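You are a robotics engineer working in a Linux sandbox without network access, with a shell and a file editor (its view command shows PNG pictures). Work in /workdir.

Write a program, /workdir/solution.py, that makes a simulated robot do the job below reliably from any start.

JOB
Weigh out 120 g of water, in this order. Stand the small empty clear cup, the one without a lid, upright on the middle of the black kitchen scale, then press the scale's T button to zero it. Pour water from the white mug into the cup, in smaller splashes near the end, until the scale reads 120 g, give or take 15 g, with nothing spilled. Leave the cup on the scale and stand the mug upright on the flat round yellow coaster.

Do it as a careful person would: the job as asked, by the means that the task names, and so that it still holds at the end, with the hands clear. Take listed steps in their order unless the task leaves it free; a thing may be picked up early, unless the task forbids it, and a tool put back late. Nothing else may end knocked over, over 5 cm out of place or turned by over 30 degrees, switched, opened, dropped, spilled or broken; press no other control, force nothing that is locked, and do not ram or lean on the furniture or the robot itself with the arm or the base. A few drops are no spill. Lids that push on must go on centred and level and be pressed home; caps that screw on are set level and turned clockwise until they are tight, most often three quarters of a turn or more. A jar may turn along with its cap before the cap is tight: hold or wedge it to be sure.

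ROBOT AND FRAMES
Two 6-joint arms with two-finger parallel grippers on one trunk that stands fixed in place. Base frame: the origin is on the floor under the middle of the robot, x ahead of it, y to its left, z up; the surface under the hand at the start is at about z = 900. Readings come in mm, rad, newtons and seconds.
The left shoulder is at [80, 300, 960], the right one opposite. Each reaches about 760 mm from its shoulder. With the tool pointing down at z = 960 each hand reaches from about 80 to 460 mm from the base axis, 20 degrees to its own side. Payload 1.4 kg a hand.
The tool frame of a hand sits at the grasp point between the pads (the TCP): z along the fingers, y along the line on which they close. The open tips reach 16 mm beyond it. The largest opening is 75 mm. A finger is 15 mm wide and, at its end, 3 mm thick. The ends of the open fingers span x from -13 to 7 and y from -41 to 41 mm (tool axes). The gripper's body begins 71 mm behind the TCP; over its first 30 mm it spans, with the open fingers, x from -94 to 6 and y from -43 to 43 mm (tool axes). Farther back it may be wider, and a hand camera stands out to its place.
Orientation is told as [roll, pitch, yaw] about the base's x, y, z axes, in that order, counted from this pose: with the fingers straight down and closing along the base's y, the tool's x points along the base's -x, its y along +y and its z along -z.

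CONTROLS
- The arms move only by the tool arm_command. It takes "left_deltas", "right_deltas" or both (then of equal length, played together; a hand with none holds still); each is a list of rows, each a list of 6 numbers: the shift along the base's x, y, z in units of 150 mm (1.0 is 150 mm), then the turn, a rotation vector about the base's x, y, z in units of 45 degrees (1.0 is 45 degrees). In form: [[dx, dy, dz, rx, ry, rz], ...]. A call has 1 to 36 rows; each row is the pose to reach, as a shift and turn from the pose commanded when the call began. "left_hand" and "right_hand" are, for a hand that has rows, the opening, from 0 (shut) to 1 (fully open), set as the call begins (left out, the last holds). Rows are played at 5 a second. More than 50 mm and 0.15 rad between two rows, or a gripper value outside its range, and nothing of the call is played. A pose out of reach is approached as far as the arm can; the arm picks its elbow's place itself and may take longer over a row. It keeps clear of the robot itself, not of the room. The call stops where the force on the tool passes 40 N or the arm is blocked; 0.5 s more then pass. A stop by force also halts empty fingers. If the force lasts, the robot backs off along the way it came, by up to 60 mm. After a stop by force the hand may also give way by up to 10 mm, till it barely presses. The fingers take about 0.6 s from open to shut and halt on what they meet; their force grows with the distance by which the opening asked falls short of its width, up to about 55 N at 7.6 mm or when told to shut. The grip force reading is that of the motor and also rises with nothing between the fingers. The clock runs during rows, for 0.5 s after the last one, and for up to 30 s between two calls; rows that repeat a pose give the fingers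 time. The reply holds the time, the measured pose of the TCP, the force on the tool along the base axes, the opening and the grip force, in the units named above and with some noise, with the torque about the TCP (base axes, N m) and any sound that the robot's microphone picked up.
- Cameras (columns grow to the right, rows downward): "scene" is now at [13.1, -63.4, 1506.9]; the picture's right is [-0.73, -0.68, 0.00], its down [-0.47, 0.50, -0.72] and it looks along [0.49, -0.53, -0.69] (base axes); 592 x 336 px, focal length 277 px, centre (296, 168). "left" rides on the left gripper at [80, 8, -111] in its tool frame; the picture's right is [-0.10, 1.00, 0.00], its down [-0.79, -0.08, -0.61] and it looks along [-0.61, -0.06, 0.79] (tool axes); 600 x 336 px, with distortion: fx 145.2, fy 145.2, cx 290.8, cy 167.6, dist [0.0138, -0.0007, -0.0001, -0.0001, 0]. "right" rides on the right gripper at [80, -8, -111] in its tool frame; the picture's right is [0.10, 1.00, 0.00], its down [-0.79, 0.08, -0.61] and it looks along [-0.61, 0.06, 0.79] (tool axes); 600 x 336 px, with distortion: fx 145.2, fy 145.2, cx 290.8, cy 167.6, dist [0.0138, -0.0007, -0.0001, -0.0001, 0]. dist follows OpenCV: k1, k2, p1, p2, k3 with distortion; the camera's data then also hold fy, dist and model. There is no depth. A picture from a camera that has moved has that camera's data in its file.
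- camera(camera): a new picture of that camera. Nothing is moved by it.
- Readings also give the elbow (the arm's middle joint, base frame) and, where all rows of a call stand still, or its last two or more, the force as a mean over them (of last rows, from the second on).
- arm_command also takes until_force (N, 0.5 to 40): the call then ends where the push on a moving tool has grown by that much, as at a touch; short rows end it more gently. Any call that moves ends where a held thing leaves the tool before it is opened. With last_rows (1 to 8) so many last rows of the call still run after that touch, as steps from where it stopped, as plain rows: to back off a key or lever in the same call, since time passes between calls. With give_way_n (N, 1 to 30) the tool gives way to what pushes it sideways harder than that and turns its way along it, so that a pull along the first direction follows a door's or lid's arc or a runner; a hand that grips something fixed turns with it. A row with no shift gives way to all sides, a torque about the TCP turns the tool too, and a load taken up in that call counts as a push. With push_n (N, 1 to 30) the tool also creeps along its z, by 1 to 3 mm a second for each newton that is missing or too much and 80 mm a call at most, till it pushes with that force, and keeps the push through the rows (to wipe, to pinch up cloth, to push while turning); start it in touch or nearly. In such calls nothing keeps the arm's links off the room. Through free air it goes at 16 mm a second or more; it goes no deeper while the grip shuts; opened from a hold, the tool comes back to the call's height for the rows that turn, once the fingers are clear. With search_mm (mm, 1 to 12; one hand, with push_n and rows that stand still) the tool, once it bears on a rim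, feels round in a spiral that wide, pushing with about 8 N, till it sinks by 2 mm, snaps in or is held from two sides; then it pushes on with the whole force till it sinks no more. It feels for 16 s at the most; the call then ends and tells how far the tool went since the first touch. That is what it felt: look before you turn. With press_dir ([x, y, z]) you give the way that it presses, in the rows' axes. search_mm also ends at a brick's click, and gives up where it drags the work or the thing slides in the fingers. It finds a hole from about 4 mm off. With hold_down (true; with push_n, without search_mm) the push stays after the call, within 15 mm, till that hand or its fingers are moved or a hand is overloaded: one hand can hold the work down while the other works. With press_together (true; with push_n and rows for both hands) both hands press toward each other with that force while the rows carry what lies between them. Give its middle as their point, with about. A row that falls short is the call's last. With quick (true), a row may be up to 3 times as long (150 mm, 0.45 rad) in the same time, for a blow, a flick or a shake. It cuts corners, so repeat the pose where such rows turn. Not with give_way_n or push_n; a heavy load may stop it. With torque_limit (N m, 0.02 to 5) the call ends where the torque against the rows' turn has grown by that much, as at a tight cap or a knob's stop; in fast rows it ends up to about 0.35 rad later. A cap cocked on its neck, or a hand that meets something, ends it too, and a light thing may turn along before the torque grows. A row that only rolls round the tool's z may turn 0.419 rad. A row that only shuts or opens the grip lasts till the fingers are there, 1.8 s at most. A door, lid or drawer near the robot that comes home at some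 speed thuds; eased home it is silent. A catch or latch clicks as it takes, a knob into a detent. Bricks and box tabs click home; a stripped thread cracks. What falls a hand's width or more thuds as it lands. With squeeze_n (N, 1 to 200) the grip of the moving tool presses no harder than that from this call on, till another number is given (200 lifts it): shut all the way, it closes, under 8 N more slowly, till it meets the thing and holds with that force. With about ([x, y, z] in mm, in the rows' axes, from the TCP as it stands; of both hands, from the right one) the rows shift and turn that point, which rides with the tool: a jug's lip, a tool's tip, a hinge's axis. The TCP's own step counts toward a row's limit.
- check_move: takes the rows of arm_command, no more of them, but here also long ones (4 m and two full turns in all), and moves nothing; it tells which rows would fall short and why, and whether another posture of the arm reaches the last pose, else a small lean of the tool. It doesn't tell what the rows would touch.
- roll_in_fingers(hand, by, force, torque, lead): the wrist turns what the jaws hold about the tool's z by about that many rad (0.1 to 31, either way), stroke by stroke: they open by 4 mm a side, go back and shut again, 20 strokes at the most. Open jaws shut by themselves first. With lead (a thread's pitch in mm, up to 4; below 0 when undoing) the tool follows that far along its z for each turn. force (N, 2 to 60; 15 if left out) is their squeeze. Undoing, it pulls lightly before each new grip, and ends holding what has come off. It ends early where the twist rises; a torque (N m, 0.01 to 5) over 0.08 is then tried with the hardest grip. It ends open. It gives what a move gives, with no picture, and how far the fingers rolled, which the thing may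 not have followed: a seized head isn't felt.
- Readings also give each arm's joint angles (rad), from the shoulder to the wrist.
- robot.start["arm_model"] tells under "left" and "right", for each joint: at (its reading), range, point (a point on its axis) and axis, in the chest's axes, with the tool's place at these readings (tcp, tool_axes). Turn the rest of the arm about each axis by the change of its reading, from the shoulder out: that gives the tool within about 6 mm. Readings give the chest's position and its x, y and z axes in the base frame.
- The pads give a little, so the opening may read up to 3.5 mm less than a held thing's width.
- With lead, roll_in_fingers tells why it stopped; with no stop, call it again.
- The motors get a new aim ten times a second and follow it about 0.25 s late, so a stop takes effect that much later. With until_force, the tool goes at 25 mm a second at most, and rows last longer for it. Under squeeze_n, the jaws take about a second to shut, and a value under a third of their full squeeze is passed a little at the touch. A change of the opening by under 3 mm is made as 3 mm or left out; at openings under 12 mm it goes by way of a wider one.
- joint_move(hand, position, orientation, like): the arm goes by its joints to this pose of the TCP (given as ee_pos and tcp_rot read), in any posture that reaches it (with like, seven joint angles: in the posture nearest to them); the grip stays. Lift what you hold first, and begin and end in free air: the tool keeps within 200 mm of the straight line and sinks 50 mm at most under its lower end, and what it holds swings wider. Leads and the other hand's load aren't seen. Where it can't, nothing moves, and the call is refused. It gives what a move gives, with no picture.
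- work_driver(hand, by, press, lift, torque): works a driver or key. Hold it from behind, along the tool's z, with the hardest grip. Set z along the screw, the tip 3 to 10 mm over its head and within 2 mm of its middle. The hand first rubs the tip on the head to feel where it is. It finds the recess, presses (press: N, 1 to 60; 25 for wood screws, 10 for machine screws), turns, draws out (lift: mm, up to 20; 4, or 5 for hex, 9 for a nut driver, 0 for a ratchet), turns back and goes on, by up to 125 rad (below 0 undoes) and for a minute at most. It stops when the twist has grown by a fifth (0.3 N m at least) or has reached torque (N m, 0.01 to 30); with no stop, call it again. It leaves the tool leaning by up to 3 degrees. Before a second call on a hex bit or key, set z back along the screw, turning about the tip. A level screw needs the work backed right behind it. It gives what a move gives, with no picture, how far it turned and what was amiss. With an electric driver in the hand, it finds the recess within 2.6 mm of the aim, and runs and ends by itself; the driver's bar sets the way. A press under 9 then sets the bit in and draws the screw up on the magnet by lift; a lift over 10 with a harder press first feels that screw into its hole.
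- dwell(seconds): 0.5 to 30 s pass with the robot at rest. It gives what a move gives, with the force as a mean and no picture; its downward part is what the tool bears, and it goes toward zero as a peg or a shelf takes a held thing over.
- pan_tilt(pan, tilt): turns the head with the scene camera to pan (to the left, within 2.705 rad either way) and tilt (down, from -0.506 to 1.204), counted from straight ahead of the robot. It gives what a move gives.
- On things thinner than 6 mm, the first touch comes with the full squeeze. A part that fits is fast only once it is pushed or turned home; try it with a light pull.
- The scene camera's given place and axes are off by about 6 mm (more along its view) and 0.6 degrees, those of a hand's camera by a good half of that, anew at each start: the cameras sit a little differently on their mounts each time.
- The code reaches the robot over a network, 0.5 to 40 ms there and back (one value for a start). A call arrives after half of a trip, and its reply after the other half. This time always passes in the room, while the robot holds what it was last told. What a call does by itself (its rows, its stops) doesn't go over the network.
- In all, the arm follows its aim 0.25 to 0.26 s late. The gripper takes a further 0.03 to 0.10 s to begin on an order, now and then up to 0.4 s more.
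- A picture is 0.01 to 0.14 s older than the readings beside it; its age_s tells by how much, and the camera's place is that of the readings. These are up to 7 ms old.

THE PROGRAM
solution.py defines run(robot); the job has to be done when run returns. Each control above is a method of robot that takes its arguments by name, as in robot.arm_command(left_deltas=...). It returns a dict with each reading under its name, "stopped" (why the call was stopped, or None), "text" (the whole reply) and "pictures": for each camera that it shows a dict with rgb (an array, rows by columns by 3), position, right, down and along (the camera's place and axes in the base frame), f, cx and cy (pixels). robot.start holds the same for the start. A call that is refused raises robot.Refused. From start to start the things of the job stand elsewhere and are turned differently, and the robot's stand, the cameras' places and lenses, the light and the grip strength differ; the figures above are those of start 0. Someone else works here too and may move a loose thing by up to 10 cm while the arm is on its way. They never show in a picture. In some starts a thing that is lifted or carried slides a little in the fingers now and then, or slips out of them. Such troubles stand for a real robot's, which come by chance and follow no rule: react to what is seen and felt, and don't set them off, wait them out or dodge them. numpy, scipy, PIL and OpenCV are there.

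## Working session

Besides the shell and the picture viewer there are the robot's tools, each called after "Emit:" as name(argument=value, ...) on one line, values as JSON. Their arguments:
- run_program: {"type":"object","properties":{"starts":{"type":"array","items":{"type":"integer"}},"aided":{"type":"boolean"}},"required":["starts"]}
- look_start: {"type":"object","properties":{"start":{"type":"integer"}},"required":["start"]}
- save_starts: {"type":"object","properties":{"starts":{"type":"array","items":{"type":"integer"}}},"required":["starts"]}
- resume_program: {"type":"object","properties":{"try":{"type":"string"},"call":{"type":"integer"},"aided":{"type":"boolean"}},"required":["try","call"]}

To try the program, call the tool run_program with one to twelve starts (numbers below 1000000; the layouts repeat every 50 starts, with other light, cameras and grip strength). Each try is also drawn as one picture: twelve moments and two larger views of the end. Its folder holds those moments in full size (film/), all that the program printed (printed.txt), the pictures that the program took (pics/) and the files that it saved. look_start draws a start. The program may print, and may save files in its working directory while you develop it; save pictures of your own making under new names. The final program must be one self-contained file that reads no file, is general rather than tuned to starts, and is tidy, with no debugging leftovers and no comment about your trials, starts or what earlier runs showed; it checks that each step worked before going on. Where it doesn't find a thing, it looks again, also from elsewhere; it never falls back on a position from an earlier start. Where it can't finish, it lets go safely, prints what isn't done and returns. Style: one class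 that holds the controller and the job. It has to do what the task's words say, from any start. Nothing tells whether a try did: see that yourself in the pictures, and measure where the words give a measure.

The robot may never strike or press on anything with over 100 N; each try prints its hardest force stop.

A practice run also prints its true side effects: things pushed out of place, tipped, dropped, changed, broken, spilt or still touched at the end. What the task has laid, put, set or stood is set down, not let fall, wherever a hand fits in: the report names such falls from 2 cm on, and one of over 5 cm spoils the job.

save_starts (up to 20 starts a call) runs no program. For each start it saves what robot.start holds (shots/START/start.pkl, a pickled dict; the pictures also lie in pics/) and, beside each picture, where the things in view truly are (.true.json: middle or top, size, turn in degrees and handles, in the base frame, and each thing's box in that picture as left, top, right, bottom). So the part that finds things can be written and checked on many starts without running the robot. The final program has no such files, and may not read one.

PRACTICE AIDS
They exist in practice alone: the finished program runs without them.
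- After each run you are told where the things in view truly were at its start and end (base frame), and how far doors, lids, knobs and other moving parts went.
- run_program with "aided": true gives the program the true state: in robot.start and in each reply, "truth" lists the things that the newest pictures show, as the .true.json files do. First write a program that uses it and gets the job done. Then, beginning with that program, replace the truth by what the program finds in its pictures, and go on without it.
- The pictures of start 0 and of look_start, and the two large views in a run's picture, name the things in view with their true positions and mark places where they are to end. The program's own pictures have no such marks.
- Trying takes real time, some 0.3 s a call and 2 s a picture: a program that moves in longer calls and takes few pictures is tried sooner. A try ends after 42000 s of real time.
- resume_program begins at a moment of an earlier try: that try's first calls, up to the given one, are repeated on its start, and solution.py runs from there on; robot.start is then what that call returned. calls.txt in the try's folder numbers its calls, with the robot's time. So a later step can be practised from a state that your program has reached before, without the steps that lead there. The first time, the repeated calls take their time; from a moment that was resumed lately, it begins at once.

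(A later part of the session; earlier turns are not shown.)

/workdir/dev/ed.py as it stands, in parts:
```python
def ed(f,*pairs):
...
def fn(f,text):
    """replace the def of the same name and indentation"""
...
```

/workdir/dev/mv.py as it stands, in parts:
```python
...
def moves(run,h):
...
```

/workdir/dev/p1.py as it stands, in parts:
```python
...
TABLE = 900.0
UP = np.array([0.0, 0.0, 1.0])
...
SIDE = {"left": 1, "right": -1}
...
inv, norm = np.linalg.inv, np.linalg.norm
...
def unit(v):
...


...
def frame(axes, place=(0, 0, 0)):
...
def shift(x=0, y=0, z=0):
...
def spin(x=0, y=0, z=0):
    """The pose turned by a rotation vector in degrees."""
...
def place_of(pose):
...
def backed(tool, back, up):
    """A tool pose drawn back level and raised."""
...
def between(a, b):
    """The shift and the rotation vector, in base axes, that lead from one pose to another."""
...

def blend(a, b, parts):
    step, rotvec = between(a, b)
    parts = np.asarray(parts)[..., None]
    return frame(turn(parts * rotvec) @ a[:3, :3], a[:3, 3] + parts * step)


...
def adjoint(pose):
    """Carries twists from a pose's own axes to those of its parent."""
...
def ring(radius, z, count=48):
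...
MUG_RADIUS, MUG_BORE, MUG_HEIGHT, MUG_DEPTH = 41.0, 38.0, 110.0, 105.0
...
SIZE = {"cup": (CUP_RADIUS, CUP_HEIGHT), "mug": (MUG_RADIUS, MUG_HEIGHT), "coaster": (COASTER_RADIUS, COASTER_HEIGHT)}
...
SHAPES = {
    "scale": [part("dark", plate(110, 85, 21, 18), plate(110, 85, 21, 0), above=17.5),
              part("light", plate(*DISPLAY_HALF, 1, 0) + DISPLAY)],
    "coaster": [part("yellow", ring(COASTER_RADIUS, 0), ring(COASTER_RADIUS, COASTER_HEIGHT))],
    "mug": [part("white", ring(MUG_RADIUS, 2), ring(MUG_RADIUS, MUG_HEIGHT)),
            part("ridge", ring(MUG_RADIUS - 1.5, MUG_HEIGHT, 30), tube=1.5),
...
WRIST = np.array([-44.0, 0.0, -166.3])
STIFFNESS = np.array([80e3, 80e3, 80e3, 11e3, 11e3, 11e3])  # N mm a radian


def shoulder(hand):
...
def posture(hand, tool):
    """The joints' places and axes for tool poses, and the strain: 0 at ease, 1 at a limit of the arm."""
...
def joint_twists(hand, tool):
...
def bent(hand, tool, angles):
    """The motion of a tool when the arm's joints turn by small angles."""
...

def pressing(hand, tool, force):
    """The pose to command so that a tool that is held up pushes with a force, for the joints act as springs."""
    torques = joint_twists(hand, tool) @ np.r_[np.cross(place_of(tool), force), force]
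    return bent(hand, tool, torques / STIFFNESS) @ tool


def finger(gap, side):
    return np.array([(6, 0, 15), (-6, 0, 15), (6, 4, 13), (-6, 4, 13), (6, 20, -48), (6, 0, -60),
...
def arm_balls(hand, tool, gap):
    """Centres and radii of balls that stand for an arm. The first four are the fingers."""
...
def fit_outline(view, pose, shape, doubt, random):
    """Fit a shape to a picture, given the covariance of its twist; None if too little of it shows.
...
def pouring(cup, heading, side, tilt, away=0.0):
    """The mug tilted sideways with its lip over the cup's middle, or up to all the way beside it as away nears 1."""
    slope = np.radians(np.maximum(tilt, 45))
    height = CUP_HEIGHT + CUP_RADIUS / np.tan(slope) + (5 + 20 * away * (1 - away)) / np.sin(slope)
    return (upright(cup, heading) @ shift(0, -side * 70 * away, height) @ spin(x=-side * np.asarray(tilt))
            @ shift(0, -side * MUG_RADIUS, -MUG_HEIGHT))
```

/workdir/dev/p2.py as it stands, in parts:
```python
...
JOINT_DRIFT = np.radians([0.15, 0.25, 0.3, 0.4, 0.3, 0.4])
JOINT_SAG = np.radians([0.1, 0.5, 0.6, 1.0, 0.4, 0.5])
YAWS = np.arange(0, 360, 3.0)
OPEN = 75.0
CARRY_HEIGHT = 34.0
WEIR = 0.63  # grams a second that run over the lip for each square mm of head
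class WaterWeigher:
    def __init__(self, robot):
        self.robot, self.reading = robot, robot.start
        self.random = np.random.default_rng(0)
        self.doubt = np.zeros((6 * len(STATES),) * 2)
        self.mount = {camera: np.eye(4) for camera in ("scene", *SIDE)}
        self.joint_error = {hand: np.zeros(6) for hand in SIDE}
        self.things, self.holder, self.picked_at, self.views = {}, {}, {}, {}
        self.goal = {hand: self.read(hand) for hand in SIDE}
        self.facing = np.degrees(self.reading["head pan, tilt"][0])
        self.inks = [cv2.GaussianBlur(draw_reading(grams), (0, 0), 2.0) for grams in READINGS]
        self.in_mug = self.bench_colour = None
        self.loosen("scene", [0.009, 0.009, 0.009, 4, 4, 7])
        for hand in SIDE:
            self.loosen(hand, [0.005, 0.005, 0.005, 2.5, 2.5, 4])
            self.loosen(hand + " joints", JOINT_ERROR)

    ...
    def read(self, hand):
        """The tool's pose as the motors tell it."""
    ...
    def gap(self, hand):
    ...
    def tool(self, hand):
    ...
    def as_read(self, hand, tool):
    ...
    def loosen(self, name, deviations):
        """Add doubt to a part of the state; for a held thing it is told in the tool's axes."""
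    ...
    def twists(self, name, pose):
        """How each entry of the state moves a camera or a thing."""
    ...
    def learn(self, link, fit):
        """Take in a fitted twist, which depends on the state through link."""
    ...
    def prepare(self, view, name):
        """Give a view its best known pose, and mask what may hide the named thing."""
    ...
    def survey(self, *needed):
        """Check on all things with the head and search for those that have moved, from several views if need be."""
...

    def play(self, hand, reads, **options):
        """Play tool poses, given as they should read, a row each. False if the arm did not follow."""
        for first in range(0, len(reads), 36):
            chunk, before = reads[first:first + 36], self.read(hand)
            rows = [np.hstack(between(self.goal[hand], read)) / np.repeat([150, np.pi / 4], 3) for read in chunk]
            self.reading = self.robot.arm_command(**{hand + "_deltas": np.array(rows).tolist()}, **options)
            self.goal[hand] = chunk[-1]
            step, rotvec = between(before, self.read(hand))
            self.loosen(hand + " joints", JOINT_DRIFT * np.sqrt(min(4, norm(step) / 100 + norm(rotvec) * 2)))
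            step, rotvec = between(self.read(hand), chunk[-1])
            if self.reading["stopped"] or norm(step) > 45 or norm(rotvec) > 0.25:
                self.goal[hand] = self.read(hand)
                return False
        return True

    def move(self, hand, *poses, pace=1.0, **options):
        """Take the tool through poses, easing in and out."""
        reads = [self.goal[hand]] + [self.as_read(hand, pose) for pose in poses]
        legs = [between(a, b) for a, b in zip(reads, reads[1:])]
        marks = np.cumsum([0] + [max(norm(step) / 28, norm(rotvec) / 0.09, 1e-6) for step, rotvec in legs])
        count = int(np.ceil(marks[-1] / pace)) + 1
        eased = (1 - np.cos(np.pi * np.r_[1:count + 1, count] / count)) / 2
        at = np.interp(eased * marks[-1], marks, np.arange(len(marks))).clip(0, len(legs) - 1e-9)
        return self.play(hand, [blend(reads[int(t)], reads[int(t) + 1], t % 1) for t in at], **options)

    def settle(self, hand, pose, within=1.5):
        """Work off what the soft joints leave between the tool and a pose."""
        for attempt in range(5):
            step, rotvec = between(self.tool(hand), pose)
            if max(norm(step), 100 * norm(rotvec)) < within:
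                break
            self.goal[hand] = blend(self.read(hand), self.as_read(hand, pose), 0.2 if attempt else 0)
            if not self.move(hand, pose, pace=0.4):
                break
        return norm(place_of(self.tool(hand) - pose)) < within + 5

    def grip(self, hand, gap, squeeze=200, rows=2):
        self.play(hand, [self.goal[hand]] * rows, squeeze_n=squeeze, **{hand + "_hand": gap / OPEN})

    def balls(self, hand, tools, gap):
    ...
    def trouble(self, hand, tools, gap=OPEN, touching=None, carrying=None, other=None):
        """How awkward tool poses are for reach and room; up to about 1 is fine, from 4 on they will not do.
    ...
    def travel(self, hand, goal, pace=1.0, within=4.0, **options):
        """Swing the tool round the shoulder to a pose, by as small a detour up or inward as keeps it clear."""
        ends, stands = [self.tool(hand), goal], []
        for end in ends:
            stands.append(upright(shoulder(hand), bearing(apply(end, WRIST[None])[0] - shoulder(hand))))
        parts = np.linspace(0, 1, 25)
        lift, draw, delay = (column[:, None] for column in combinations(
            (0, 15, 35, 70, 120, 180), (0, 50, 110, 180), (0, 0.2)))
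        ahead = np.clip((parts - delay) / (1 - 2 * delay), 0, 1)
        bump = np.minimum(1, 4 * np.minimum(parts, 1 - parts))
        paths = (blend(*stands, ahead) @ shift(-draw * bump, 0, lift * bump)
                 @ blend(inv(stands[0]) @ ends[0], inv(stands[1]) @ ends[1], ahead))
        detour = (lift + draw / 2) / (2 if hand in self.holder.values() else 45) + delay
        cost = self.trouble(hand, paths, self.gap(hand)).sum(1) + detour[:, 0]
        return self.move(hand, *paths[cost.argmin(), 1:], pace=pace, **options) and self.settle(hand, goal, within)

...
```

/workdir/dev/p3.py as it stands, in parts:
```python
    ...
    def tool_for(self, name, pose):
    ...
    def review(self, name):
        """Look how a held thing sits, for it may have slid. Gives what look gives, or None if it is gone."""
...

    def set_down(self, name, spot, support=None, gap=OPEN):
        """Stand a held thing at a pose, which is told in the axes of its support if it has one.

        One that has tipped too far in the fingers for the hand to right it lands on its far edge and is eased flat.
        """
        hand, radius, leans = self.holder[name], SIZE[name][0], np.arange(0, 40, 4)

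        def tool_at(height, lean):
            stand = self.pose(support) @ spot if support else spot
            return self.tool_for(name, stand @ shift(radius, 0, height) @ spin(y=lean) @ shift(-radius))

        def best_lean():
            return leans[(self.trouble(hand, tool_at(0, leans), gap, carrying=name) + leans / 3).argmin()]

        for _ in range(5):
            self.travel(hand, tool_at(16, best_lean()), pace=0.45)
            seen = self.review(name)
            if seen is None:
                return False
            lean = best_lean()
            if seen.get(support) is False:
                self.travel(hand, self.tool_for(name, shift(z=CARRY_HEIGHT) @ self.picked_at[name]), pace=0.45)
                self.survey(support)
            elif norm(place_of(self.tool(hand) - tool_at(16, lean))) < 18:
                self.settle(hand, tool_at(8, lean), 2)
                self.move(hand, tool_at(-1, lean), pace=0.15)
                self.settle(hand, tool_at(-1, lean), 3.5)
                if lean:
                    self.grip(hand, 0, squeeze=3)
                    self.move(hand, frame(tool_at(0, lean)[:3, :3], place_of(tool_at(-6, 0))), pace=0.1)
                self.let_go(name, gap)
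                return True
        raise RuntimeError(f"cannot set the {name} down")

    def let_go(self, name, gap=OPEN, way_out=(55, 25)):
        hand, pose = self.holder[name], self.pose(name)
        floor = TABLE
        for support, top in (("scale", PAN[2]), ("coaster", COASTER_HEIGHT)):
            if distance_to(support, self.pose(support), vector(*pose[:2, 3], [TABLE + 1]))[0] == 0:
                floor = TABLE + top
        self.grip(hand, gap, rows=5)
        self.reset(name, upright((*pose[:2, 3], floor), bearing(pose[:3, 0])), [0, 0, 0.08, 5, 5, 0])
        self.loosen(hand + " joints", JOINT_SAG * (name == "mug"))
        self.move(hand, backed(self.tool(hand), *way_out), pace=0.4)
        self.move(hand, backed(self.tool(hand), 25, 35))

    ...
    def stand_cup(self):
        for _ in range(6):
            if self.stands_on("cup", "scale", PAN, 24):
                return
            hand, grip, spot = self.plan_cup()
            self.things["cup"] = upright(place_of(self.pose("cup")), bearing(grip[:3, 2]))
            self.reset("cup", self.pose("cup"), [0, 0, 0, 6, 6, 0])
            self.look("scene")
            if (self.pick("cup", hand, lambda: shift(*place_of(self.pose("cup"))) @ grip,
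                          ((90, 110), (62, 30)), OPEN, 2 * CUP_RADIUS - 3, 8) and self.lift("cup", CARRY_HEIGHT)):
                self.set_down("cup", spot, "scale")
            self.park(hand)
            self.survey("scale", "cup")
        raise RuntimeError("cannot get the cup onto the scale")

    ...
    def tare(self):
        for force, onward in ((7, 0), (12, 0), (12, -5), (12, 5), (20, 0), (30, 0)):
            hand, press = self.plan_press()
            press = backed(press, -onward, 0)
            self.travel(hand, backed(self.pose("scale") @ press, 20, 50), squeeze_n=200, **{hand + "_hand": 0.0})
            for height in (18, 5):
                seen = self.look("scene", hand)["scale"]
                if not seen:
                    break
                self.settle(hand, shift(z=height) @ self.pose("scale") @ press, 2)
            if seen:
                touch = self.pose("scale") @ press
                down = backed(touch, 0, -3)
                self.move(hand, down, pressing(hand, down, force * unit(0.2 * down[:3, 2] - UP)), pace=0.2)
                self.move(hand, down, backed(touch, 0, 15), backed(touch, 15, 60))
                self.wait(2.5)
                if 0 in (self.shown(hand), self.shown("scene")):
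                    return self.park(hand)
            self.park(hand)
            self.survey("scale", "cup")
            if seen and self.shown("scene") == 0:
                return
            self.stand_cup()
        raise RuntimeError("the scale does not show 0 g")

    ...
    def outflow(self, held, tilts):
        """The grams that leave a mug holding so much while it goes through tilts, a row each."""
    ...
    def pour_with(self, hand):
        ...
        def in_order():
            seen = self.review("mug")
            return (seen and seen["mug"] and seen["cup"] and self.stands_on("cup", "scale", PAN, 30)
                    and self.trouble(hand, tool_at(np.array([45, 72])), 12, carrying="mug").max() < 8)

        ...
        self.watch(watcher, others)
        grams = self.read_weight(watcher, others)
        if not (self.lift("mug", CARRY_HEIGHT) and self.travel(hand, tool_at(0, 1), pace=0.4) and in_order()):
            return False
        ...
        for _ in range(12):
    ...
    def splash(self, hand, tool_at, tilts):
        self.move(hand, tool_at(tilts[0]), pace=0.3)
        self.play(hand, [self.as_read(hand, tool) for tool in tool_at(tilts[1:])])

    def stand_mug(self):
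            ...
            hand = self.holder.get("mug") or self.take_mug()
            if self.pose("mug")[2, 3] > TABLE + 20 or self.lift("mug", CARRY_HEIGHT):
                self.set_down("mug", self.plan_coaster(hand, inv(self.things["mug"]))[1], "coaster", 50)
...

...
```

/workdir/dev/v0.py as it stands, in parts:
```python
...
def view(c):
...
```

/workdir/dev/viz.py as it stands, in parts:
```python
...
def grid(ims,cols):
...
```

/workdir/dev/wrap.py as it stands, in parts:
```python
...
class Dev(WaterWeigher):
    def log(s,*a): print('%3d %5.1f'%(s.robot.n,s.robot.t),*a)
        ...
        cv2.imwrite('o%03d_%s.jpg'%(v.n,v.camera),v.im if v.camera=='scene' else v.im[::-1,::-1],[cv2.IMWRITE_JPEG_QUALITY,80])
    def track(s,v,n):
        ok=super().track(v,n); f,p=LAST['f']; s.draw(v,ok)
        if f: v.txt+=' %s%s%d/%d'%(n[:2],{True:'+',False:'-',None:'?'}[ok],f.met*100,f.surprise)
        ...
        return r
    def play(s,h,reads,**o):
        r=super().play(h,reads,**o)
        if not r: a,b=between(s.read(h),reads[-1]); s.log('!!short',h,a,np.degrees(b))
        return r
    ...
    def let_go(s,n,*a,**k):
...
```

```bash
cd /workdir; grep -v '^$' runs/015_start0/printed.txt | cut -c1-200 | sed -n '/tare/,$p' | grep -v 'shown'
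```

```text
 61  88.9 tare [] -> None 
 62  88.9 survey ['scale', 'coaster', 'mug', 'cup'] -> None  sc+100/0 co+100/0 mu+66/0 cu+71/0 cup[2 0 0] mug[-3 -3  0] yaw-1
 64  88.9  travel right [ 174. -466. 1068.] az -65 pitch 60 strain 0.52
 67  93.0   look S sc+100/0 co+100/0 cu+77/0 |R f55[-0.4  1.1  1.9] sc+79/0 co+73/1 mu+80/2 cu+42/0   E  cup[ 2 -1  0] mug[-1 -2  0] yaw-1
 71  96.3   look S sc+100/0 co+100/0 mu?38/0 cu+71/0 |R f59[-0.6  1.1  2.1] sc+52/0 co+57/0 mu+92/1 cu+53/1   E  cup[ 3 -1  0] mug[-1 -2  0] yaw+0
 77 105.3 pick ['mug', 'right', 50, 10.5, 200] -> True gap 10.1 cup[ 3 -1  0] mug[-1 -2  0] tilt 0.0/0 yaw+0
 78 105.3  travel left [ 458. -174. 1015.] az -15 pitch 57 strain 0.80
 81 113.1   look L sc+100/13 co+57/0 cu+58/0   E  cup[3 0 0] mug[-3  0  0] tilt 0.0/0 yaw+0
 84 114.5 read_weight ['left'] -> 0 
 92 120.5   look R sc+93/0 co+61/0 mu+73/0 |S sc+100/0 co+100/0 mu?20/0 cu+77/0 |L sc+100/3 co+61/0 cu+64/0   E  cup[3 1 0] mug[-4  3  2] tilt 1.4/1 yaw+0
 92 120.5  travel right [ 406. -459.  996.] az -12 pitch 57 strain 0.00
 98 128.5   look R sc+54/1 co+86/0 mu+75/0 cu+52/0 |S sc+100/0 mu+100/1 cu+77/0 |L sc+98/1 co+61/0 mu+53/1 cu+58/0   E  cup[3 1 0] mug[-1  1  3] tilt 1.5/3 yaw+0
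104 134.8   look R sc+89/0 co+100/0 mu+75/0 cu+54/0 |S sc+100/0 mu+72/0 cu+96/0 |L sc+100/0 co+58/0 mu-38/2 cu+54/0   E  cup[3 1 0] mug[-2  2  2] tilt 41.2/41
107 138.7 plan_splash [78.0] -> [47.9 50.9 57.9 58.4 58.9 59.4 59.9 60.4 60.9 61.4 61.9 62.4 62.9 63.4 63.8 64.3 64.8 65.3 65.8 58.8 55.7] in_mug 256
119 153.9 read_weight ['left'] -> 0 
123 159.1 read_weight ['left'] -> 0 
123 159.1  travel right [ 369. -523.  981.] az -36 pitch 59 strain 0.00
129 166.5   look R sc+60/0 co-0/0 mu+88/0 cu-21/0 |S sc+100/0 co?0/0 mu+97/0 cu-9/0 |L sc+100/1 co?0/0 mu-40/0 cu-24/0   E  cup[ -2 -21  -1] mug[-4  2  4] tilt 1.2/5 yaw+0
129 166.5  travel right [ 209. -537.  995.] az -65 pitch 60 strain 0.22
132 172.1 find ['coaster'] -> True [ 476.  -618.9  900. ]
132 172.1 find ['cup'] -> False False
132 172.1 survey ['coaster'] -> None  sc+100/0 co-0/0 co+94/0 cu-13/0 cup[ -1 -21  -1] mug[-2  4  4] tilt 0.7/4 yaw+0
132 172.1  travel right [ 436. -592. 1009.] az -36 pitch 44 strain 0.00
138 187.1   settle True right 5 [-6.9  3.2 -4.5] [ 1.5  1.2 -0.3]
142 187.1   look R sc+100/0 co+72/0 mu+92/0 |S sc+100/0 co+95/0 mu+100/0 cu-5/0 |L sc+100/1 co-48/0 mu+58/2 cu-22/0   E  cup[ -2 -21  -1] mug[-1 -1  2] tilt 10.2/12 yaw+0
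150 200.1 let_go mug ([467.0, -613.0, 959.0], 1, [904.0, 1015.0]) [4.3, -2.4, 0.2]
153 205.5 set_down ['mug', 'coaster', 50] -> True 
153 205.5  travel right [-111. -679. 1070.] az -114 pitch 29 strain 0.00
154 210.7  travel left [ 250.  438. 1070.] az 36 pitch 30 strain 0.00
156 217.2 find ['cup'] -> False False
156 217.2 survey ['mug'] -> None  sc+100/0 co+97/0 mu+77/7 cu-16/0 cup[ -2 -21  -1] mug[-4  1  0] yaw+0
156 217.2 END
cpu 12 {'left': array([ 0. , -1. ,  2.1, -2.6,  2. ,  0.3]), 'right': array([ 0.2, -0.1,  0.5, -1.6,  1.9, -0.4])}
```

View /workdir/runs/015_start0/film.png

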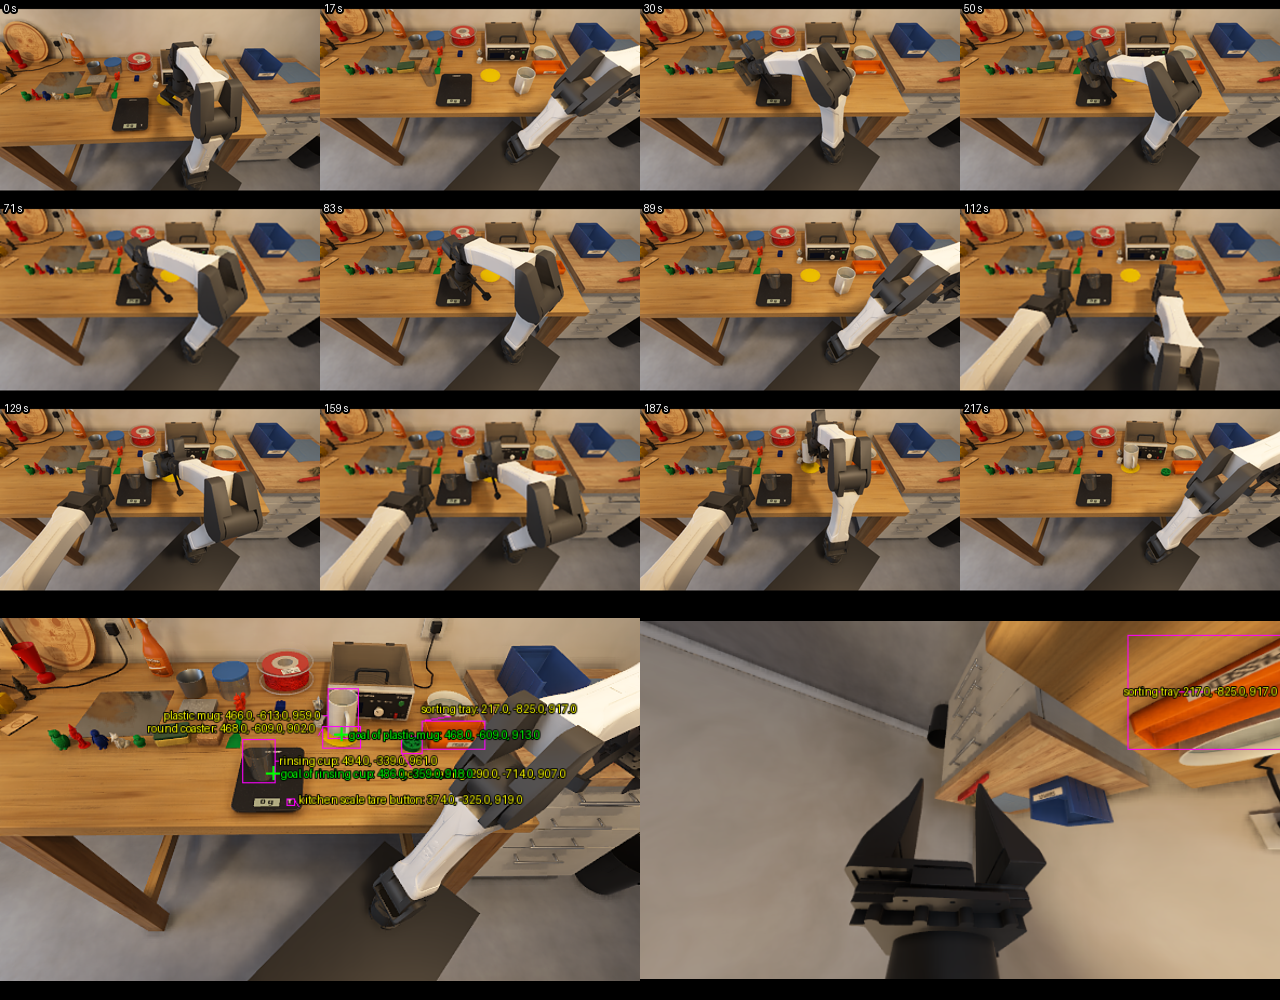

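```bash
cd /workdir && ./py - <<'E'
from mv import *
for m in moves('015_start0','right'):
    if 107<=m.n<127:
        a,b=between(m.r,m.P[-1]); print(m.n,len(m.P),place_of(m.r),a,(b*1000).round(),m.rep['right_ft_force'],m.rep['stopped'])
        if m.n==124: print(place_of(m.P[::2]).round().T)
E
```

```text
107 4 [ 418.8 -406.7 1027. ] [14.1 -7.8 21.2] [  -8. -100.  -12.] [-3.8, 0.1, -4.9] None
108 13 [ 415.6 -399.2 1007.2] [ 16.8 -10.   26.3] [  -8. -115.   -9.] [-0.7, 1.7, -5.5] None
109 3 [ 417.1 -405.3 1019.4] [15.6 -8.1 24.5] [ -28. -110.  -12.] [-3.3, 1.4, -2.8] None
110 4 [ 417.2 -404.8 1019.4] [15.5 -8.6 24.5] [ -27. -110.  -14.] [-0.8, -0.5, -2.4] None
111 8 [ 418.9 -405.3 1025.3] [14.  -9.1 22.3] [-25. -98. -11.] [-2.3, -1.6, -4.4] None
112 4 [ 418.9 -405.2 1025.3] [14.  -9.2 22.3] [-25. -98. -11.] [-0.4, -0.2, -2.3] None
113 10 [ 419.7 -407.  1029.8] [13.5 -8.3 22.7] [ -28. -103.  -13.] [-1.2, -0.6, -1.6] None
114 4 [ 419.7 -407.  1029.8] [13.5 -8.3 22.7] [ -28. -103.  -13.] [-1.1, -2.2, -1.8] None
115 3 [ 416.7 -403.2 1014. ] [15.9 -9.4 27.5] [ -11. -116.  -12.] [-3.5, 1.6, -7.3] None
120 17 [ 400.8 -445.7  989.4] [ 19.6 -13.5  23.2] [ -41. -107.    9.] [-2.1, 1.8, -3.5] None
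124 27 [ 367.  -506.5  972.6] [ 18.7 -17.4  23.7] [-61. -95.  -6.] [-2.2, 2.0, -3.9] None
[[ 420.  417.  409.  394.  368.  337.  311.  303.  325.  348.  366.  378.  385.  386.]
 [-459. -458. -454. -447. -438. -426. -423. -443. -466. -487. -504. -517. -523. -524.]
 [1013. 1012. 1011. 1010. 1009. 1008. 1006. 1001. 1000.  998.  997.  997.  996.  996.]]
125 6 [ 371.9 -516.3  976.9] [ 18.4 -16.6  22.7] [-67. -98.  10.] [0.3, 0.7, -0.1] None
```

```bash
cd /workdir && ./py - <<'E'
import cv2,numpy as np,glob
from viz import grid
def c(r,n,x,y,w=300):
    im=cv2.imread(glob.glob(f'runs/{r}/o{n:03d}_*')[0]); return cv2.resize(np.uint8(255*(im[y:y+w,x:x+w]/255)**.75),(500,500),interpolation=cv2.INTER_CUBIC)
cv2.imwrite('/tmp/m.png',grid([c('015_start0',127,470,230),c('015_start0',102,470,230),c('015_start0',104,620,180),c('014_start3',122,470,230),c('014_start3',124,790,280),c('014_start3',131,790,230)],3))
E
```

```text
(no output)
```

View /tmp/m.png

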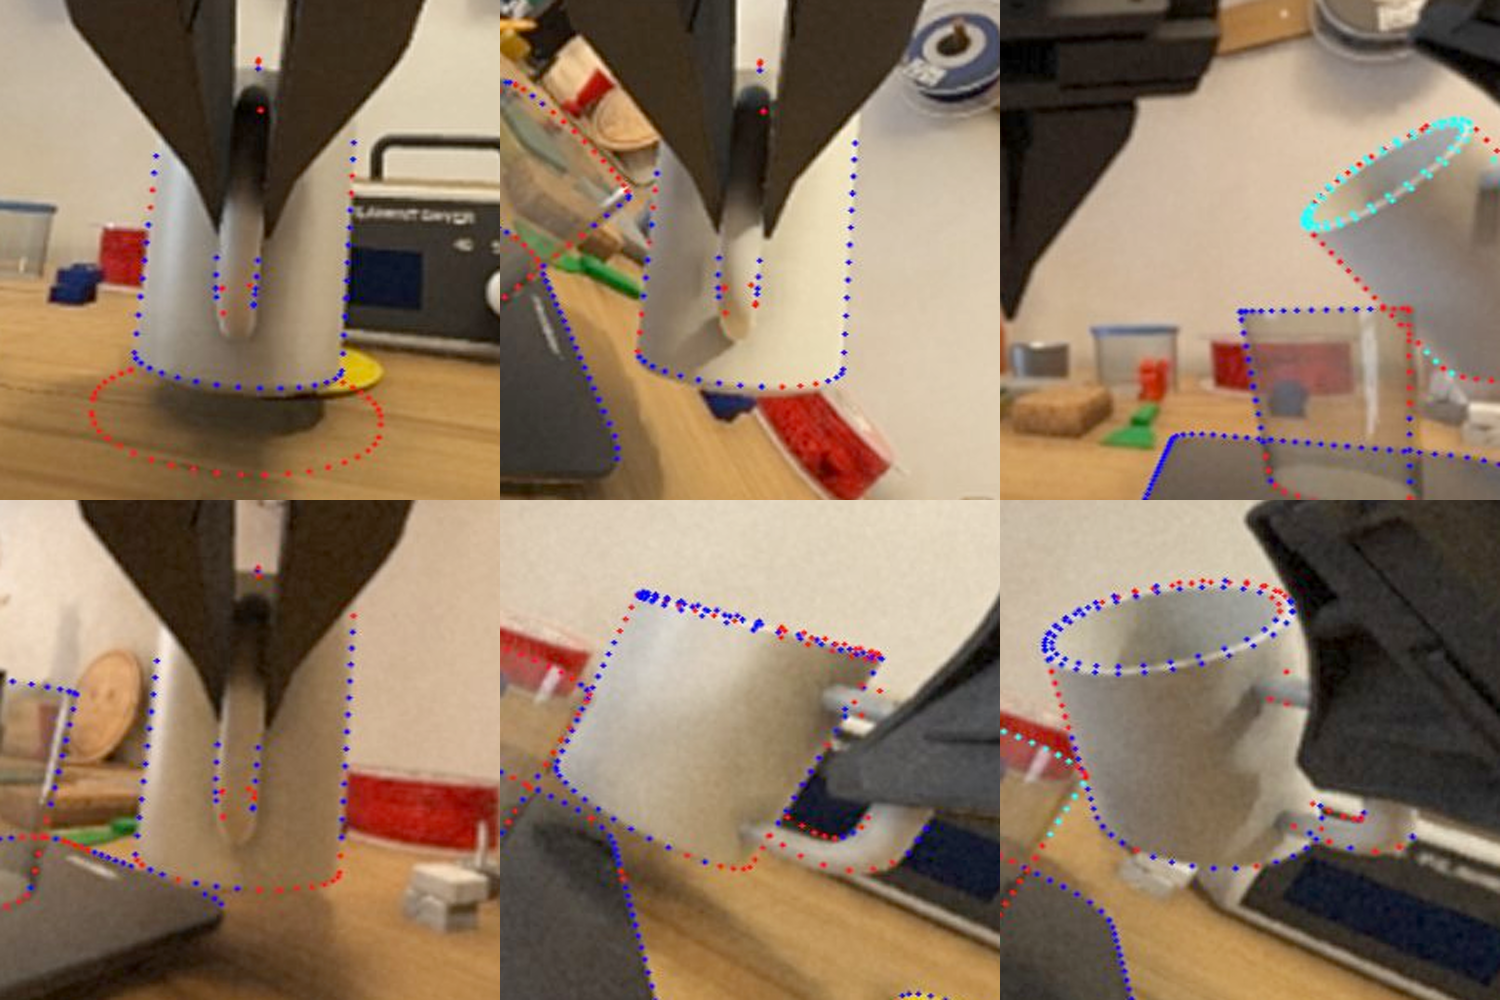

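```bash
cd /workdir && ./py - <<'E'
from ed import *
ed('p1','''def pressing(hand, tool, force):
    """The pose to command so that a tool that is held up pushes with a force, for the joints act as springs."""
    torques = joint_twists(hand, tool) @ np.r_[np.cross(place_of(tool), force), force]
    return bent(hand, tool, torques / STIFFNESS) @ tool


''','',
'''  # N mm a radian
''','''  # N mm a radian
FRICTION = np.array([0.004, 0.008, 0.007, 0.007, 0.004, 0.004])  # radians by which the joints trail their commands
''',
'ring(MUG_RADIUS, 2), ring','ring(MUG_RADIUS, 3), ring')
ed('p2','''        self.goal = {hand: self.read(hand) for hand in SIDE}
''','''        self.drive = {hand: self.idle_drive(hand) for hand in SIDE}
''',
'CARRY_HEIGHT = 34.0','CARRY_HEIGHT, HOVER_HEIGHT = 38.0, 22.0',
'YAWS = np.arange','''MATCH = {"scale": 0.6, "coaster": 0.55, "mug": 0.5, "cup": 0.4}  # share of an outline that must be met
SLID, NUDGED = [0.03, 0.25, 0.03, 8, 1, 8], [0, 0, 0.08, 10, 10, 0]
YAWS = np.arange''',
'''    def play(self, hand, reads''','''    def idle_drive(self, hand):
        """What is asked of an arm that is commanded to just where it is."""
        return SimpleNamespace(goal=self.read(hand), commanded=self.read(hand), lead=np.zeros(6), force=np.zeros(3))

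    def command(self, hand):
        """The pose to command for an arm's goal: its joints act as springs, against friction and the tool's force."""
        drive = self.drive[hand]
        point = place_of(drive.goal @ self.things["mug"] @ shift(z=38) if self.holder.get("mug") == hand else drive.goal)
        torques = joint_twists(hand, drive.goal) @ np.r_[np.cross(point, drive.force), drive.force]
        return bent(hand, drive.goal, drive.lead + torques / STIFFNESS) @ drive.goal

    def play(self, hand, reads''',
'reads = [self.goal[hand]] + [self.as_read','reads = [self.drive[hand].goal] + [self.as_read',
'''            self.goal[hand] = blend(self.read(hand), self.as_read(hand, pose), 0.2 if attempt else 0)
''','''            self.drive[hand].goal = blend(self.read(hand), self.as_read(hand, pose), 0.25 if attempt else 0.1)
            self.drive[hand].commanded = self.command(hand)
''',
'self.play(hand, [self.goal[hand]] * rows, squeeze_n=squeeze, **{hand + "_hand": gap / OPEN})\n',
'''self.play(hand, [self.drive[hand].goal] * rows, squeeze_n=squeeze, **{hand + "_hand": gap / OPEN})

    def exert(self, hand, force):
        """Have a tool bear or push with a force where it stands."""
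        self.play(hand, [self.drive[hand].goal] * (3 + int(norm(force - self.drive[hand].force) / 2)), force)
''',
'''        cost = self.trouble(hand, paths, self.gap(hand)).sum(1) + detour[:, 0]
''','''        trouble = self.trouble(hand, paths, self.gap(hand))
        cost = np.maximum(trouble, np.linspace(*trouble[0, [0, -1]], len(parts))).sum(1) + detour[:, 0]
''',
'(lift + draw / 2) / (2 if','(lift + draw) / (2 if','values() else 45)','values() else 60)')
fn('p2','''
    def play(self, hand, reads, force=None, **options):
        """Play tool poses, given as they should read, a row each, and ease into a force. False if the arm lags."""
        drive = self.drive[hand]
        forces = np.linspace(drive.force, drive.force if force is None else force, len(reads))
        for first in range(0, len(reads), 36):
            before, origin, rows = self.read(hand), drive.commanded, []
            for read, drive.force in zip(reads[first:first + 36], forces[first:]):
                motion = posture(hand, read).angles - posture(hand, drive.goal).angles
                drive.goal, drive.lead = read, np.clip(drive.lead + 2 * motion, -FRICTION, FRICTION)
                command = self.command(hand)
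                drive.commanded = blend(drive.commanded, command, 1 / max(1, stride(drive.commanded, command, 48, 0.14)))
                rows.append(np.hstack(between(origin, drive.commanded)) / np.repeat([150, np.pi / 4], 3))
            self.reading = self.robot.arm_command(**{hand + "_deltas": np.array(rows).tolist()}, **options)
            self.loosen(hand + " joints", JOINT_DRIFT * np.sqrt(min(4, stride(before, self.read(hand), 70, 0.35))))
            if self.reading["stopped"] or stride(self.read(hand), drive.goal, 45, 0.25) > 1:
                self.drive[hand] = self.idle_drive(hand)
                return False
        return True
''')
ed('p2','''        legs = [between(a, b) for a, b in zip(reads, reads[1:])]
        marks = np.cumsum([0] + [max(norm(step) / 28, norm(rotvec) / 0.09, 1e-6) for step, rotvec in legs])
''','''        legs = [stride(a, b, 28, 0.09) + 1e-6 for a, b in zip(reads, reads[1:])]
        marks = np.cumsum([0] + legs)
''','''            step, rotvec = between(self.tool(hand), pose)
            if max(norm(step), 100 * norm(rotvec)) < within:
''','''            if stride(self.tool(hand), pose, 1, 0.01) < within:
''')
ed('p1','''def blend(a, b, parts):''','''def stride(a, b, length, angle):
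    """How many steps of at most this length and angle lie between two poses."""
    step, rotvec = between(a, b)
    return max(norm(step) / length, norm(rotvec) / angle)


def blend(a, b, parts):''')
fn('p2','''
    def track(self, view, name, again=True):
        """Whether a thing is about where it is expected, learning from it if so; None if it is hidden."""
        self.prepare(view, name)
        pose = self.pose(name)
        link = adjoint(inv(pose)) @ (self.twists(name, pose) - self.twists(view.camera, view.pose))
        fit = fit_outline(view, pose, SHAPES[name], link @ self.doubt @ link.T, self.random)
        if fit and fit.met > MATCH[name] + (0 if again else 0.12) and fit.surprise < 25:
            self.learn(link, fit)
            return True
        if not fit or fit.share < 0.5:
            return None if again else False
        if again and view.camera == self.holder.get(name, "scene"):
            self.loosen(name, SLID if name in self.holder else NUDGED)
            return self.track(view, name, again=False)
        return False
''')
fn('p3','''
    def lift(self, name):
        """Take up a gripped thing's weight and raise it to the height for carrying. False if it is lost."""
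        hand = self.holder[name]
        if name == "mug":
            self.exert(hand, self.mug_weight())
            self.loosen(hand + " joints", JOINT_SAG)
        self.move(hand, backed(self.tool(hand), 0, CARRY_HEIGHT), pace=0.3)
        return self.review(name) is not None

    def mug_weight(self, poured=0):
        return (MUG_GRAMS + self.in_mug - poured) * 0.0098 * UP
''')
fn('p3','''
    def set_down(self, name, spot, support=None, gap=OPEN):
        """Stand a held thing at a pose, which is told in the axes of its support if it has one.

        One that has tipped too far in the fingers for the hand to right it lands on its far edge and is eased flat.
        """
        hand, radius, leans = self.holder[name], SIZE[name][0], np.arange(0, 45, 3)

        def tool_at(height, lean):
            stand = self.pose(support) @ spot if support else spot
            return self.tool_for(name, stand @ shift(radius, 0, height) @ spin(y=lean) @ shift(-radius))

        def least_lean():
            centres, radii = arm_balls(hand, tool_at(0, leans), gap)
            return leans[((centres[..., 2] - radii).min(1) > TABLE + 4).argmax()]

        for _ in range(5):
            self.travel(hand, tool_at(HOVER_HEIGHT, least_lean()), pace=0.45)
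            seen = self.review(name)
            if seen is None:
                return False
            lean = least_lean()
            if seen.get(support) is False:
                self.travel(hand, self.tool_for(name, shift(z=CARRY_HEIGHT) @ self.picked_at[name]), pace=0.45)
                self.survey(support)
            elif norm(place_of(self.tool(hand) - tool_at(HOVER_HEIGHT, lean))) < 18:
                self.settle(hand, tool_at(10, lean), 2)
                self.move(hand, tool_at(0, lean), pace=0.15)
                self.exert(hand, 0 * UP)
                if lean > 5:
                    self.grip(hand, 0, squeeze=3)
                    self.move(hand, frame(tool_at(0, lean)[:3, :3], place_of(tool_at(-6, 0))), pace=0.1)
                self.let_go(name, gap)
                return True
        raise RuntimeError(f"cannot set the {name} down")
''')
ed('p3','self.lift("cup", CARRY_HEIGHT)','self.lift("cup")','(self.lift("mug", CARRY_HEIGHT) and','(self.lift("mug") and','or self.lift("mug", CARRY_HEIGHT):','or self.lift("mug"):',
'''                self.move(hand, down, pressing(hand, down, force * unit(0.2 * down[:3, 2] - UP)), pace=0.2)
                self.move(hand, down, backed(touch, 0, 15), backed(touch, 15, 60))
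''','''                self.move(hand, down, pace=0.2)
                self.exert(hand, force * unit(0.2 * down[:3, 2] - UP))
                self.exert(hand, 0 * UP)
                self.move(hand, backed(touch, 0, 15), backed(touch, 15, 70))
''',
'''        self.play(hand, [self.as_read(hand, tool) for tool in tool_at(tilts[1:])])
''','''        self.play(hand, [self.as_read(hand, tool) for tool in tool_at(tilts[1:])],
                  self.mug_weight(self.outflow(self.in_mug, tilts)))
''',
'''        self.grip(hand, gap, rows=5)
''','''        self.play(hand, [self.drive[hand].goal] * 5, 0 * UP, squeeze_n=200, **{hand + "_hand": gap / OPEN})
''')
ed('p1','(5 + 20 * away * (1 - away))','(7 + 3 * away + 20 * away * (1 - away))')
ed('wrap','''    def track(s,v,n):
        ok=super().track(v,n);''','''    def track(s,v,n,again=True):
        ok=super().track(v,n,again)
        if not again: v.txt+=' ~'; return ok
        pass;''',
'''    def play(s,h,reads,**o):
        r=super().play(h,reads,**o)
''','''    def play(s,h,reads,*f,**o):
        r=super().play(h,reads,*f,**o)
        if len(reads)>7 and s.holder.get('mug')==h: a,b=between(s.read(h),reads[-1]); s.log('   trail',len(reads),a,np.degrees(b))
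''')
E
grep -n "self.goal" dev/p?.py; ./build dry
```

```text
1408 solution.py
```

Emit:
run_program(starts=[0,3,42], aided=true)

```text
start 0: the program ran to its end; ended at 115 s after 83 calls; force stops 0; side effects: jug is still touched; picture: runs/016_start0/film.png
truly, at the start (base frame, mm): rinsing cup middle [610.0, -288.0, 943.0], turned -47.0 degrees; kitchen scale pan top [486.0, -359.0, 918.0], turned -135.0 degrees; kitchen scale tare button middle [374.0, -325.0, 919.0], slid to -0.0 (shut 0.0, open 2.0); plastic mug middle [228.0, -580.0, 955.0], turned 116.0 degrees; round coaster middle [420.0, -556.0, 902.0], turned 34.0 degrees; kitchen scale middle [474.0, -346.0, 909.0], turned -135.0 degrees; dryer heat dial middle [404.0, -729.0, 944.0], turned to -45.0 degrees (shut -45.0, open 45.0); dryer start button middle [368.0, -781.0, 968.0], slid to -0.0 (shut 0.0, open 2.0); dryer power switch middle [372.0, -772.0, 928.0], slid to 0.0 (shut 0.0, open 9.0); cracked print middle [546.0, -599.0, 914.0], turned -155.0 degrees; sorting tray middle [217.0, -825.0, 917.0], turned -135.0 degrees; toy sailboat middle [602.0, -652.0, 923.0], turned -125.0 degrees; filament dryer middle [533.0, -816.0, 952.0], turned -135.0 degrees
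truly, at the end (base frame, mm): rinsing cup middle [491.0, -360.0, 961.0], turned -58.0 degrees; kitchen scale pan top [486.0, -359.0, 918.0], turned -135.0 degrees; kitchen scale tare button middle [374.0, -325.0, 919.0], slid to -0.0 (shut 0.0, open 2.0); plastic mug middle [228.0, -580.0, 955.0], turned 116.0 degrees; round coaster middle [420.0, -556.0, 902.0], turned 34.0 degrees; kitchen scale middle [474.0, -346.0, 909.0], turned -135.0 degrees; gear bearing middle [290.0, -714.0, 907.0], turned -135.0 degrees; dryer heat dial middle [404.0, -729.0, 944.0], turned to -45.0 degrees (shut -45.0, open 45.0); dryer power switch middle [372.0, -772.0, 928.0], slid to 0.0 (shut 0.0, open 9.0); dryer start button middle [368.0, -781.0, 968.0], slid to -0.0 (shut 0.0, open 2.0); sorting tray middle [217.0, -825.0, 917.0], turned -135.0 degrees; sanding block middle [742.0, -346.0, 915.0], turned -47.0 degrees; plastic scraper middle [698.0, -398.0, 906.0], turned -135.0 degrees; cracked print middle [546.0, -599.0, 914.0], turned -155.0 degrees; sponge middle [806.0, -255.0, 916.0]; filament dryer middle [533.0, -816.0, 952.0], turned -135.0 degrees
truly, parts that move: kitchen scale tare button slides from 0 (shut) to 2 (open) mm: -0 at the start, -0 to 2 on the way, -0 at the end; dryer heat dial turns from -45 (shut) to 45 (open) degrees: -45 at the start, -45 to -45 on the way, -45 at the end; dryer start button slides from 0 (shut) to 2 (open) mm: -0 at the start, -0 to -0 on the way, -0 at the end; dryer power switch slides from 0 (shut) to 9 (open) mm: 0 at the start, 0 to 0 on the way, 0 at the end; dryer lid turns from 0 (shut) to 100 (open) degrees: -0 at the start, -0 to -0 on the way, -0 at the end

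start 3: the program ran to its end; ended at 158 s after 117 calls; force stops 0; side effects: jug is still touched; picture: runs/016_start3/film.png
truly, at the start (base frame, mm): rinsing cup middle [545.0, 312.0, 943.0], turned 146.0 degrees; kitchen scale pan top [598.0, 140.0, 918.0], turned -90.0 degrees; kitchen scale tare button middle [494.0, 85.0, 919.0], slid to -0.0 (shut 0.0, open 2.0); plastic mug middle [497.0, -68.0, 955.0], turned 143.0 degrees; round coaster middle [662.0, -107.0, 902.0], turned -28.0 degrees; gear bearing middle [710.0, -250.0, 907.0], turned -90.0 degrees; sorting tray middle [737.0, -380.0, 917.0], turned -90.0 degrees; dryer power switch middle [809.0, -233.0, 928.0], slid to 0.0 (shut 0.0, open 9.0); dryer heat dial middle [801.0, -180.0, 944.0], turned to -45.0 degrees (shut -45.0, open 45.0); fox figurine middle [717.0, 579.0, 925.0], turned -100.0 degrees; chick figurine middle [722.0, 530.0, 920.0], turned -60.0 degrees; penguin figurine middle [719.0, 639.0, 927.0], turned -70.0 degrees
truly, at the end (base frame, mm): rinsing cup middle [601.0, 140.0, 961.0], turned 135.0 degrees; kitchen scale pan top [598.0, 140.0, 918.0], turned -90.0 degrees; kitchen scale tare button middle [494.0, 85.0, 919.0], slid to -0.0 (shut 0.0, open 2.0); plastic mug middle [490.0, -96.0, 955.0], turned -142.0 degrees; round coaster middle [662.0, -107.0, 902.0], turned -28.0 degrees; kitchen scale middle [580.0, 140.0, 909.0], turned -90.0 degrees; gear bearing middle [710.0, -250.0, 907.0], turned -90.0 degrees; sanding block middle [770.0, 330.0, 915.0], turned -2.0 degrees; plastic scraper middle [775.0, 262.0, 906.0], turned -90.0 degrees; dryer heat dial middle [801.0, -180.0, 944.0], turned to -45.0 degrees (shut -45.0, open 45.0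); dryer power switch middle [809.0, -233.0, 928.0], slid to 0.0 (shut 0.0, open 9.0); dryer start button middle [812.0, -242.0, 968.0], slid to -0.0 (shut 0.0, open 2.0); sorting tray middle [737.0, -380.0, 917.0], turned -90.0 degrees; sponge middle [750.0, 440.0, 916.0]; cracked print middle [810.0, 13.0, 914.0], turned -110.0 degrees; chick figurine middle [722.0, 530.0, 920.0], turned -60.0 degrees
truly, parts that move: kitchen scale tare button slides from 0 (shut) to 2 (open) mm: -0 at the start, -0 to 2 on the way, -0 at the end; dryer power switch slides from 0 (shut) to 9 (open) mm: 0 at the start, 0 to 0 on the way, 0 at the end; dryer heat dial turns from -45 (shut) to 45 (open) degrees: -45 at the start, -45 to -45 on the way, -45 at the end; green gear turns from 0 (shut) to 360 (open) degrees: -0 at the start, -0 to -0 on the way, -0 at the end; green gear turns from 0 (shut) to 360 (open) degrees: -0 at the start, -0 to -0 on the way, -0 at the end; green gear turns from 0 (shut) to 360 (open) degrees: -0 at the start, -0 to -0 on the way, -0 at the end; green sun gear turns from 0 (shut) to 360 (open) degrees: 0 at the start, 0 to 0 on the way, 0 at the end; green gear turns from 0 (shut) to 360 (open) degrees: -0 at the start, -0 to -0 on the way, -0 at the end

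start 42: the program ran to its end; ended at 128 s after 90 calls; force stops 0; side effects: jug is still touched; picture: runs/016_start42/film.png
truly, at the start (base frame, mm): rinsing cup middle [629.0, 184.0, 943.0], turned 126.0 degrees; kitchen scale pan top [748.0, -10.0, 918.0], turned -90.0 degrees; kitchen scale tare button middle [644.0, -65.0, 919.0], slid to -0.0 (shut 0.0, open 2.0); plastic mug middle [662.0, -161.0, 955.0], turned -170.0 degrees; round coaster middle [823.0, -255.0, 902.0], turned -60.0 degrees; kitchen scale middle [730.0, -10.0, 909.0], turned -90.0 degrees
truly, at the end (base frame, mm): rinsing cup middle [740.0, -9.0, 961.0], turned 123.0 degrees; kitchen scale pan top [748.0, -10.0, 918.0], turned -90.0 degrees; kitchen scale tare button middle [644.0, -65.0, 919.0], slid to -0.0 (shut 0.0, open 2.0); plastic mug middle [661.0, -160.0, 955.0], turned -171.0 degrees; round coaster middle [823.0, -255.0, 902.0], turned -60.0 degrees; kitchen scale middle [730.0, -10.0, 909.0], turned -90.0 degrees; gear bearing middle [860.0, -400.0, 907.0], turned -90.0 degrees; cracked print middle [960.0, -137.0, 914.0], turned -110.0 degrees; sponge middle [900.0, 290.0, 916.0]; sanding block middle [920.0, 180.0, 915.0], turned -2.0 degrees; chick figurine middle [872.0, 380.0, 920.0], turned -60.0 degrees; dryer heat dial middle [951.0, -330.0, 944.0], turned to -45.0 degrees (shut -45.0, open 45.0); plastic scraper middle [925.0, 112.0, 906.0], turned -90.0 degrees; fox figurine middle [867.0, 429.0, 925.0], turned -100.0 degrees; dryer power switch middle [959.0, -383.0, 928.0], slid to 0.0 (shut 0.0, open 9.0); dryer start button middle [962.0, -392.0, 968.0], slid to -0.0 (shut 0.0, open 2.0)
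truly, parts that move: kitchen scale tare button slides from 0 (shut) to 2 (open) mm: -0 at the start, -0 to 2 on the way, -0 at the end; dryer heat dial turns from -45 (shut) to 45 (open) degrees: -45 at the start, -45 to -45 on the way, -45 at the end; green sun gear turns from 0 (shut) to 360 (open) degrees: 0 at the start, 0 to 0 on the way, 0 at the end; green gear turns from 0 (shut) to 360 (open) degrees: -0 at the start, -0 to -0 on the way, -0 at the end; green gear turns from 0 (shut) to 360 (open) degrees: -0 at the start, -0 to -0 on the way, -0 at the end; green gear turns from 0 (shut) to 360 (open) degrees: -0 at the start, -0 to -0 on the way, -0 at the end; green gear turns from 0 (shut) to 360 (open) degrees: -0 at the start, -0 to -0 on the way, -0 at the end; green gear turns from 0 (shut) to 360 (open) degrees: -0 at the start, -0 to -0 on the way, -0 at the end
```

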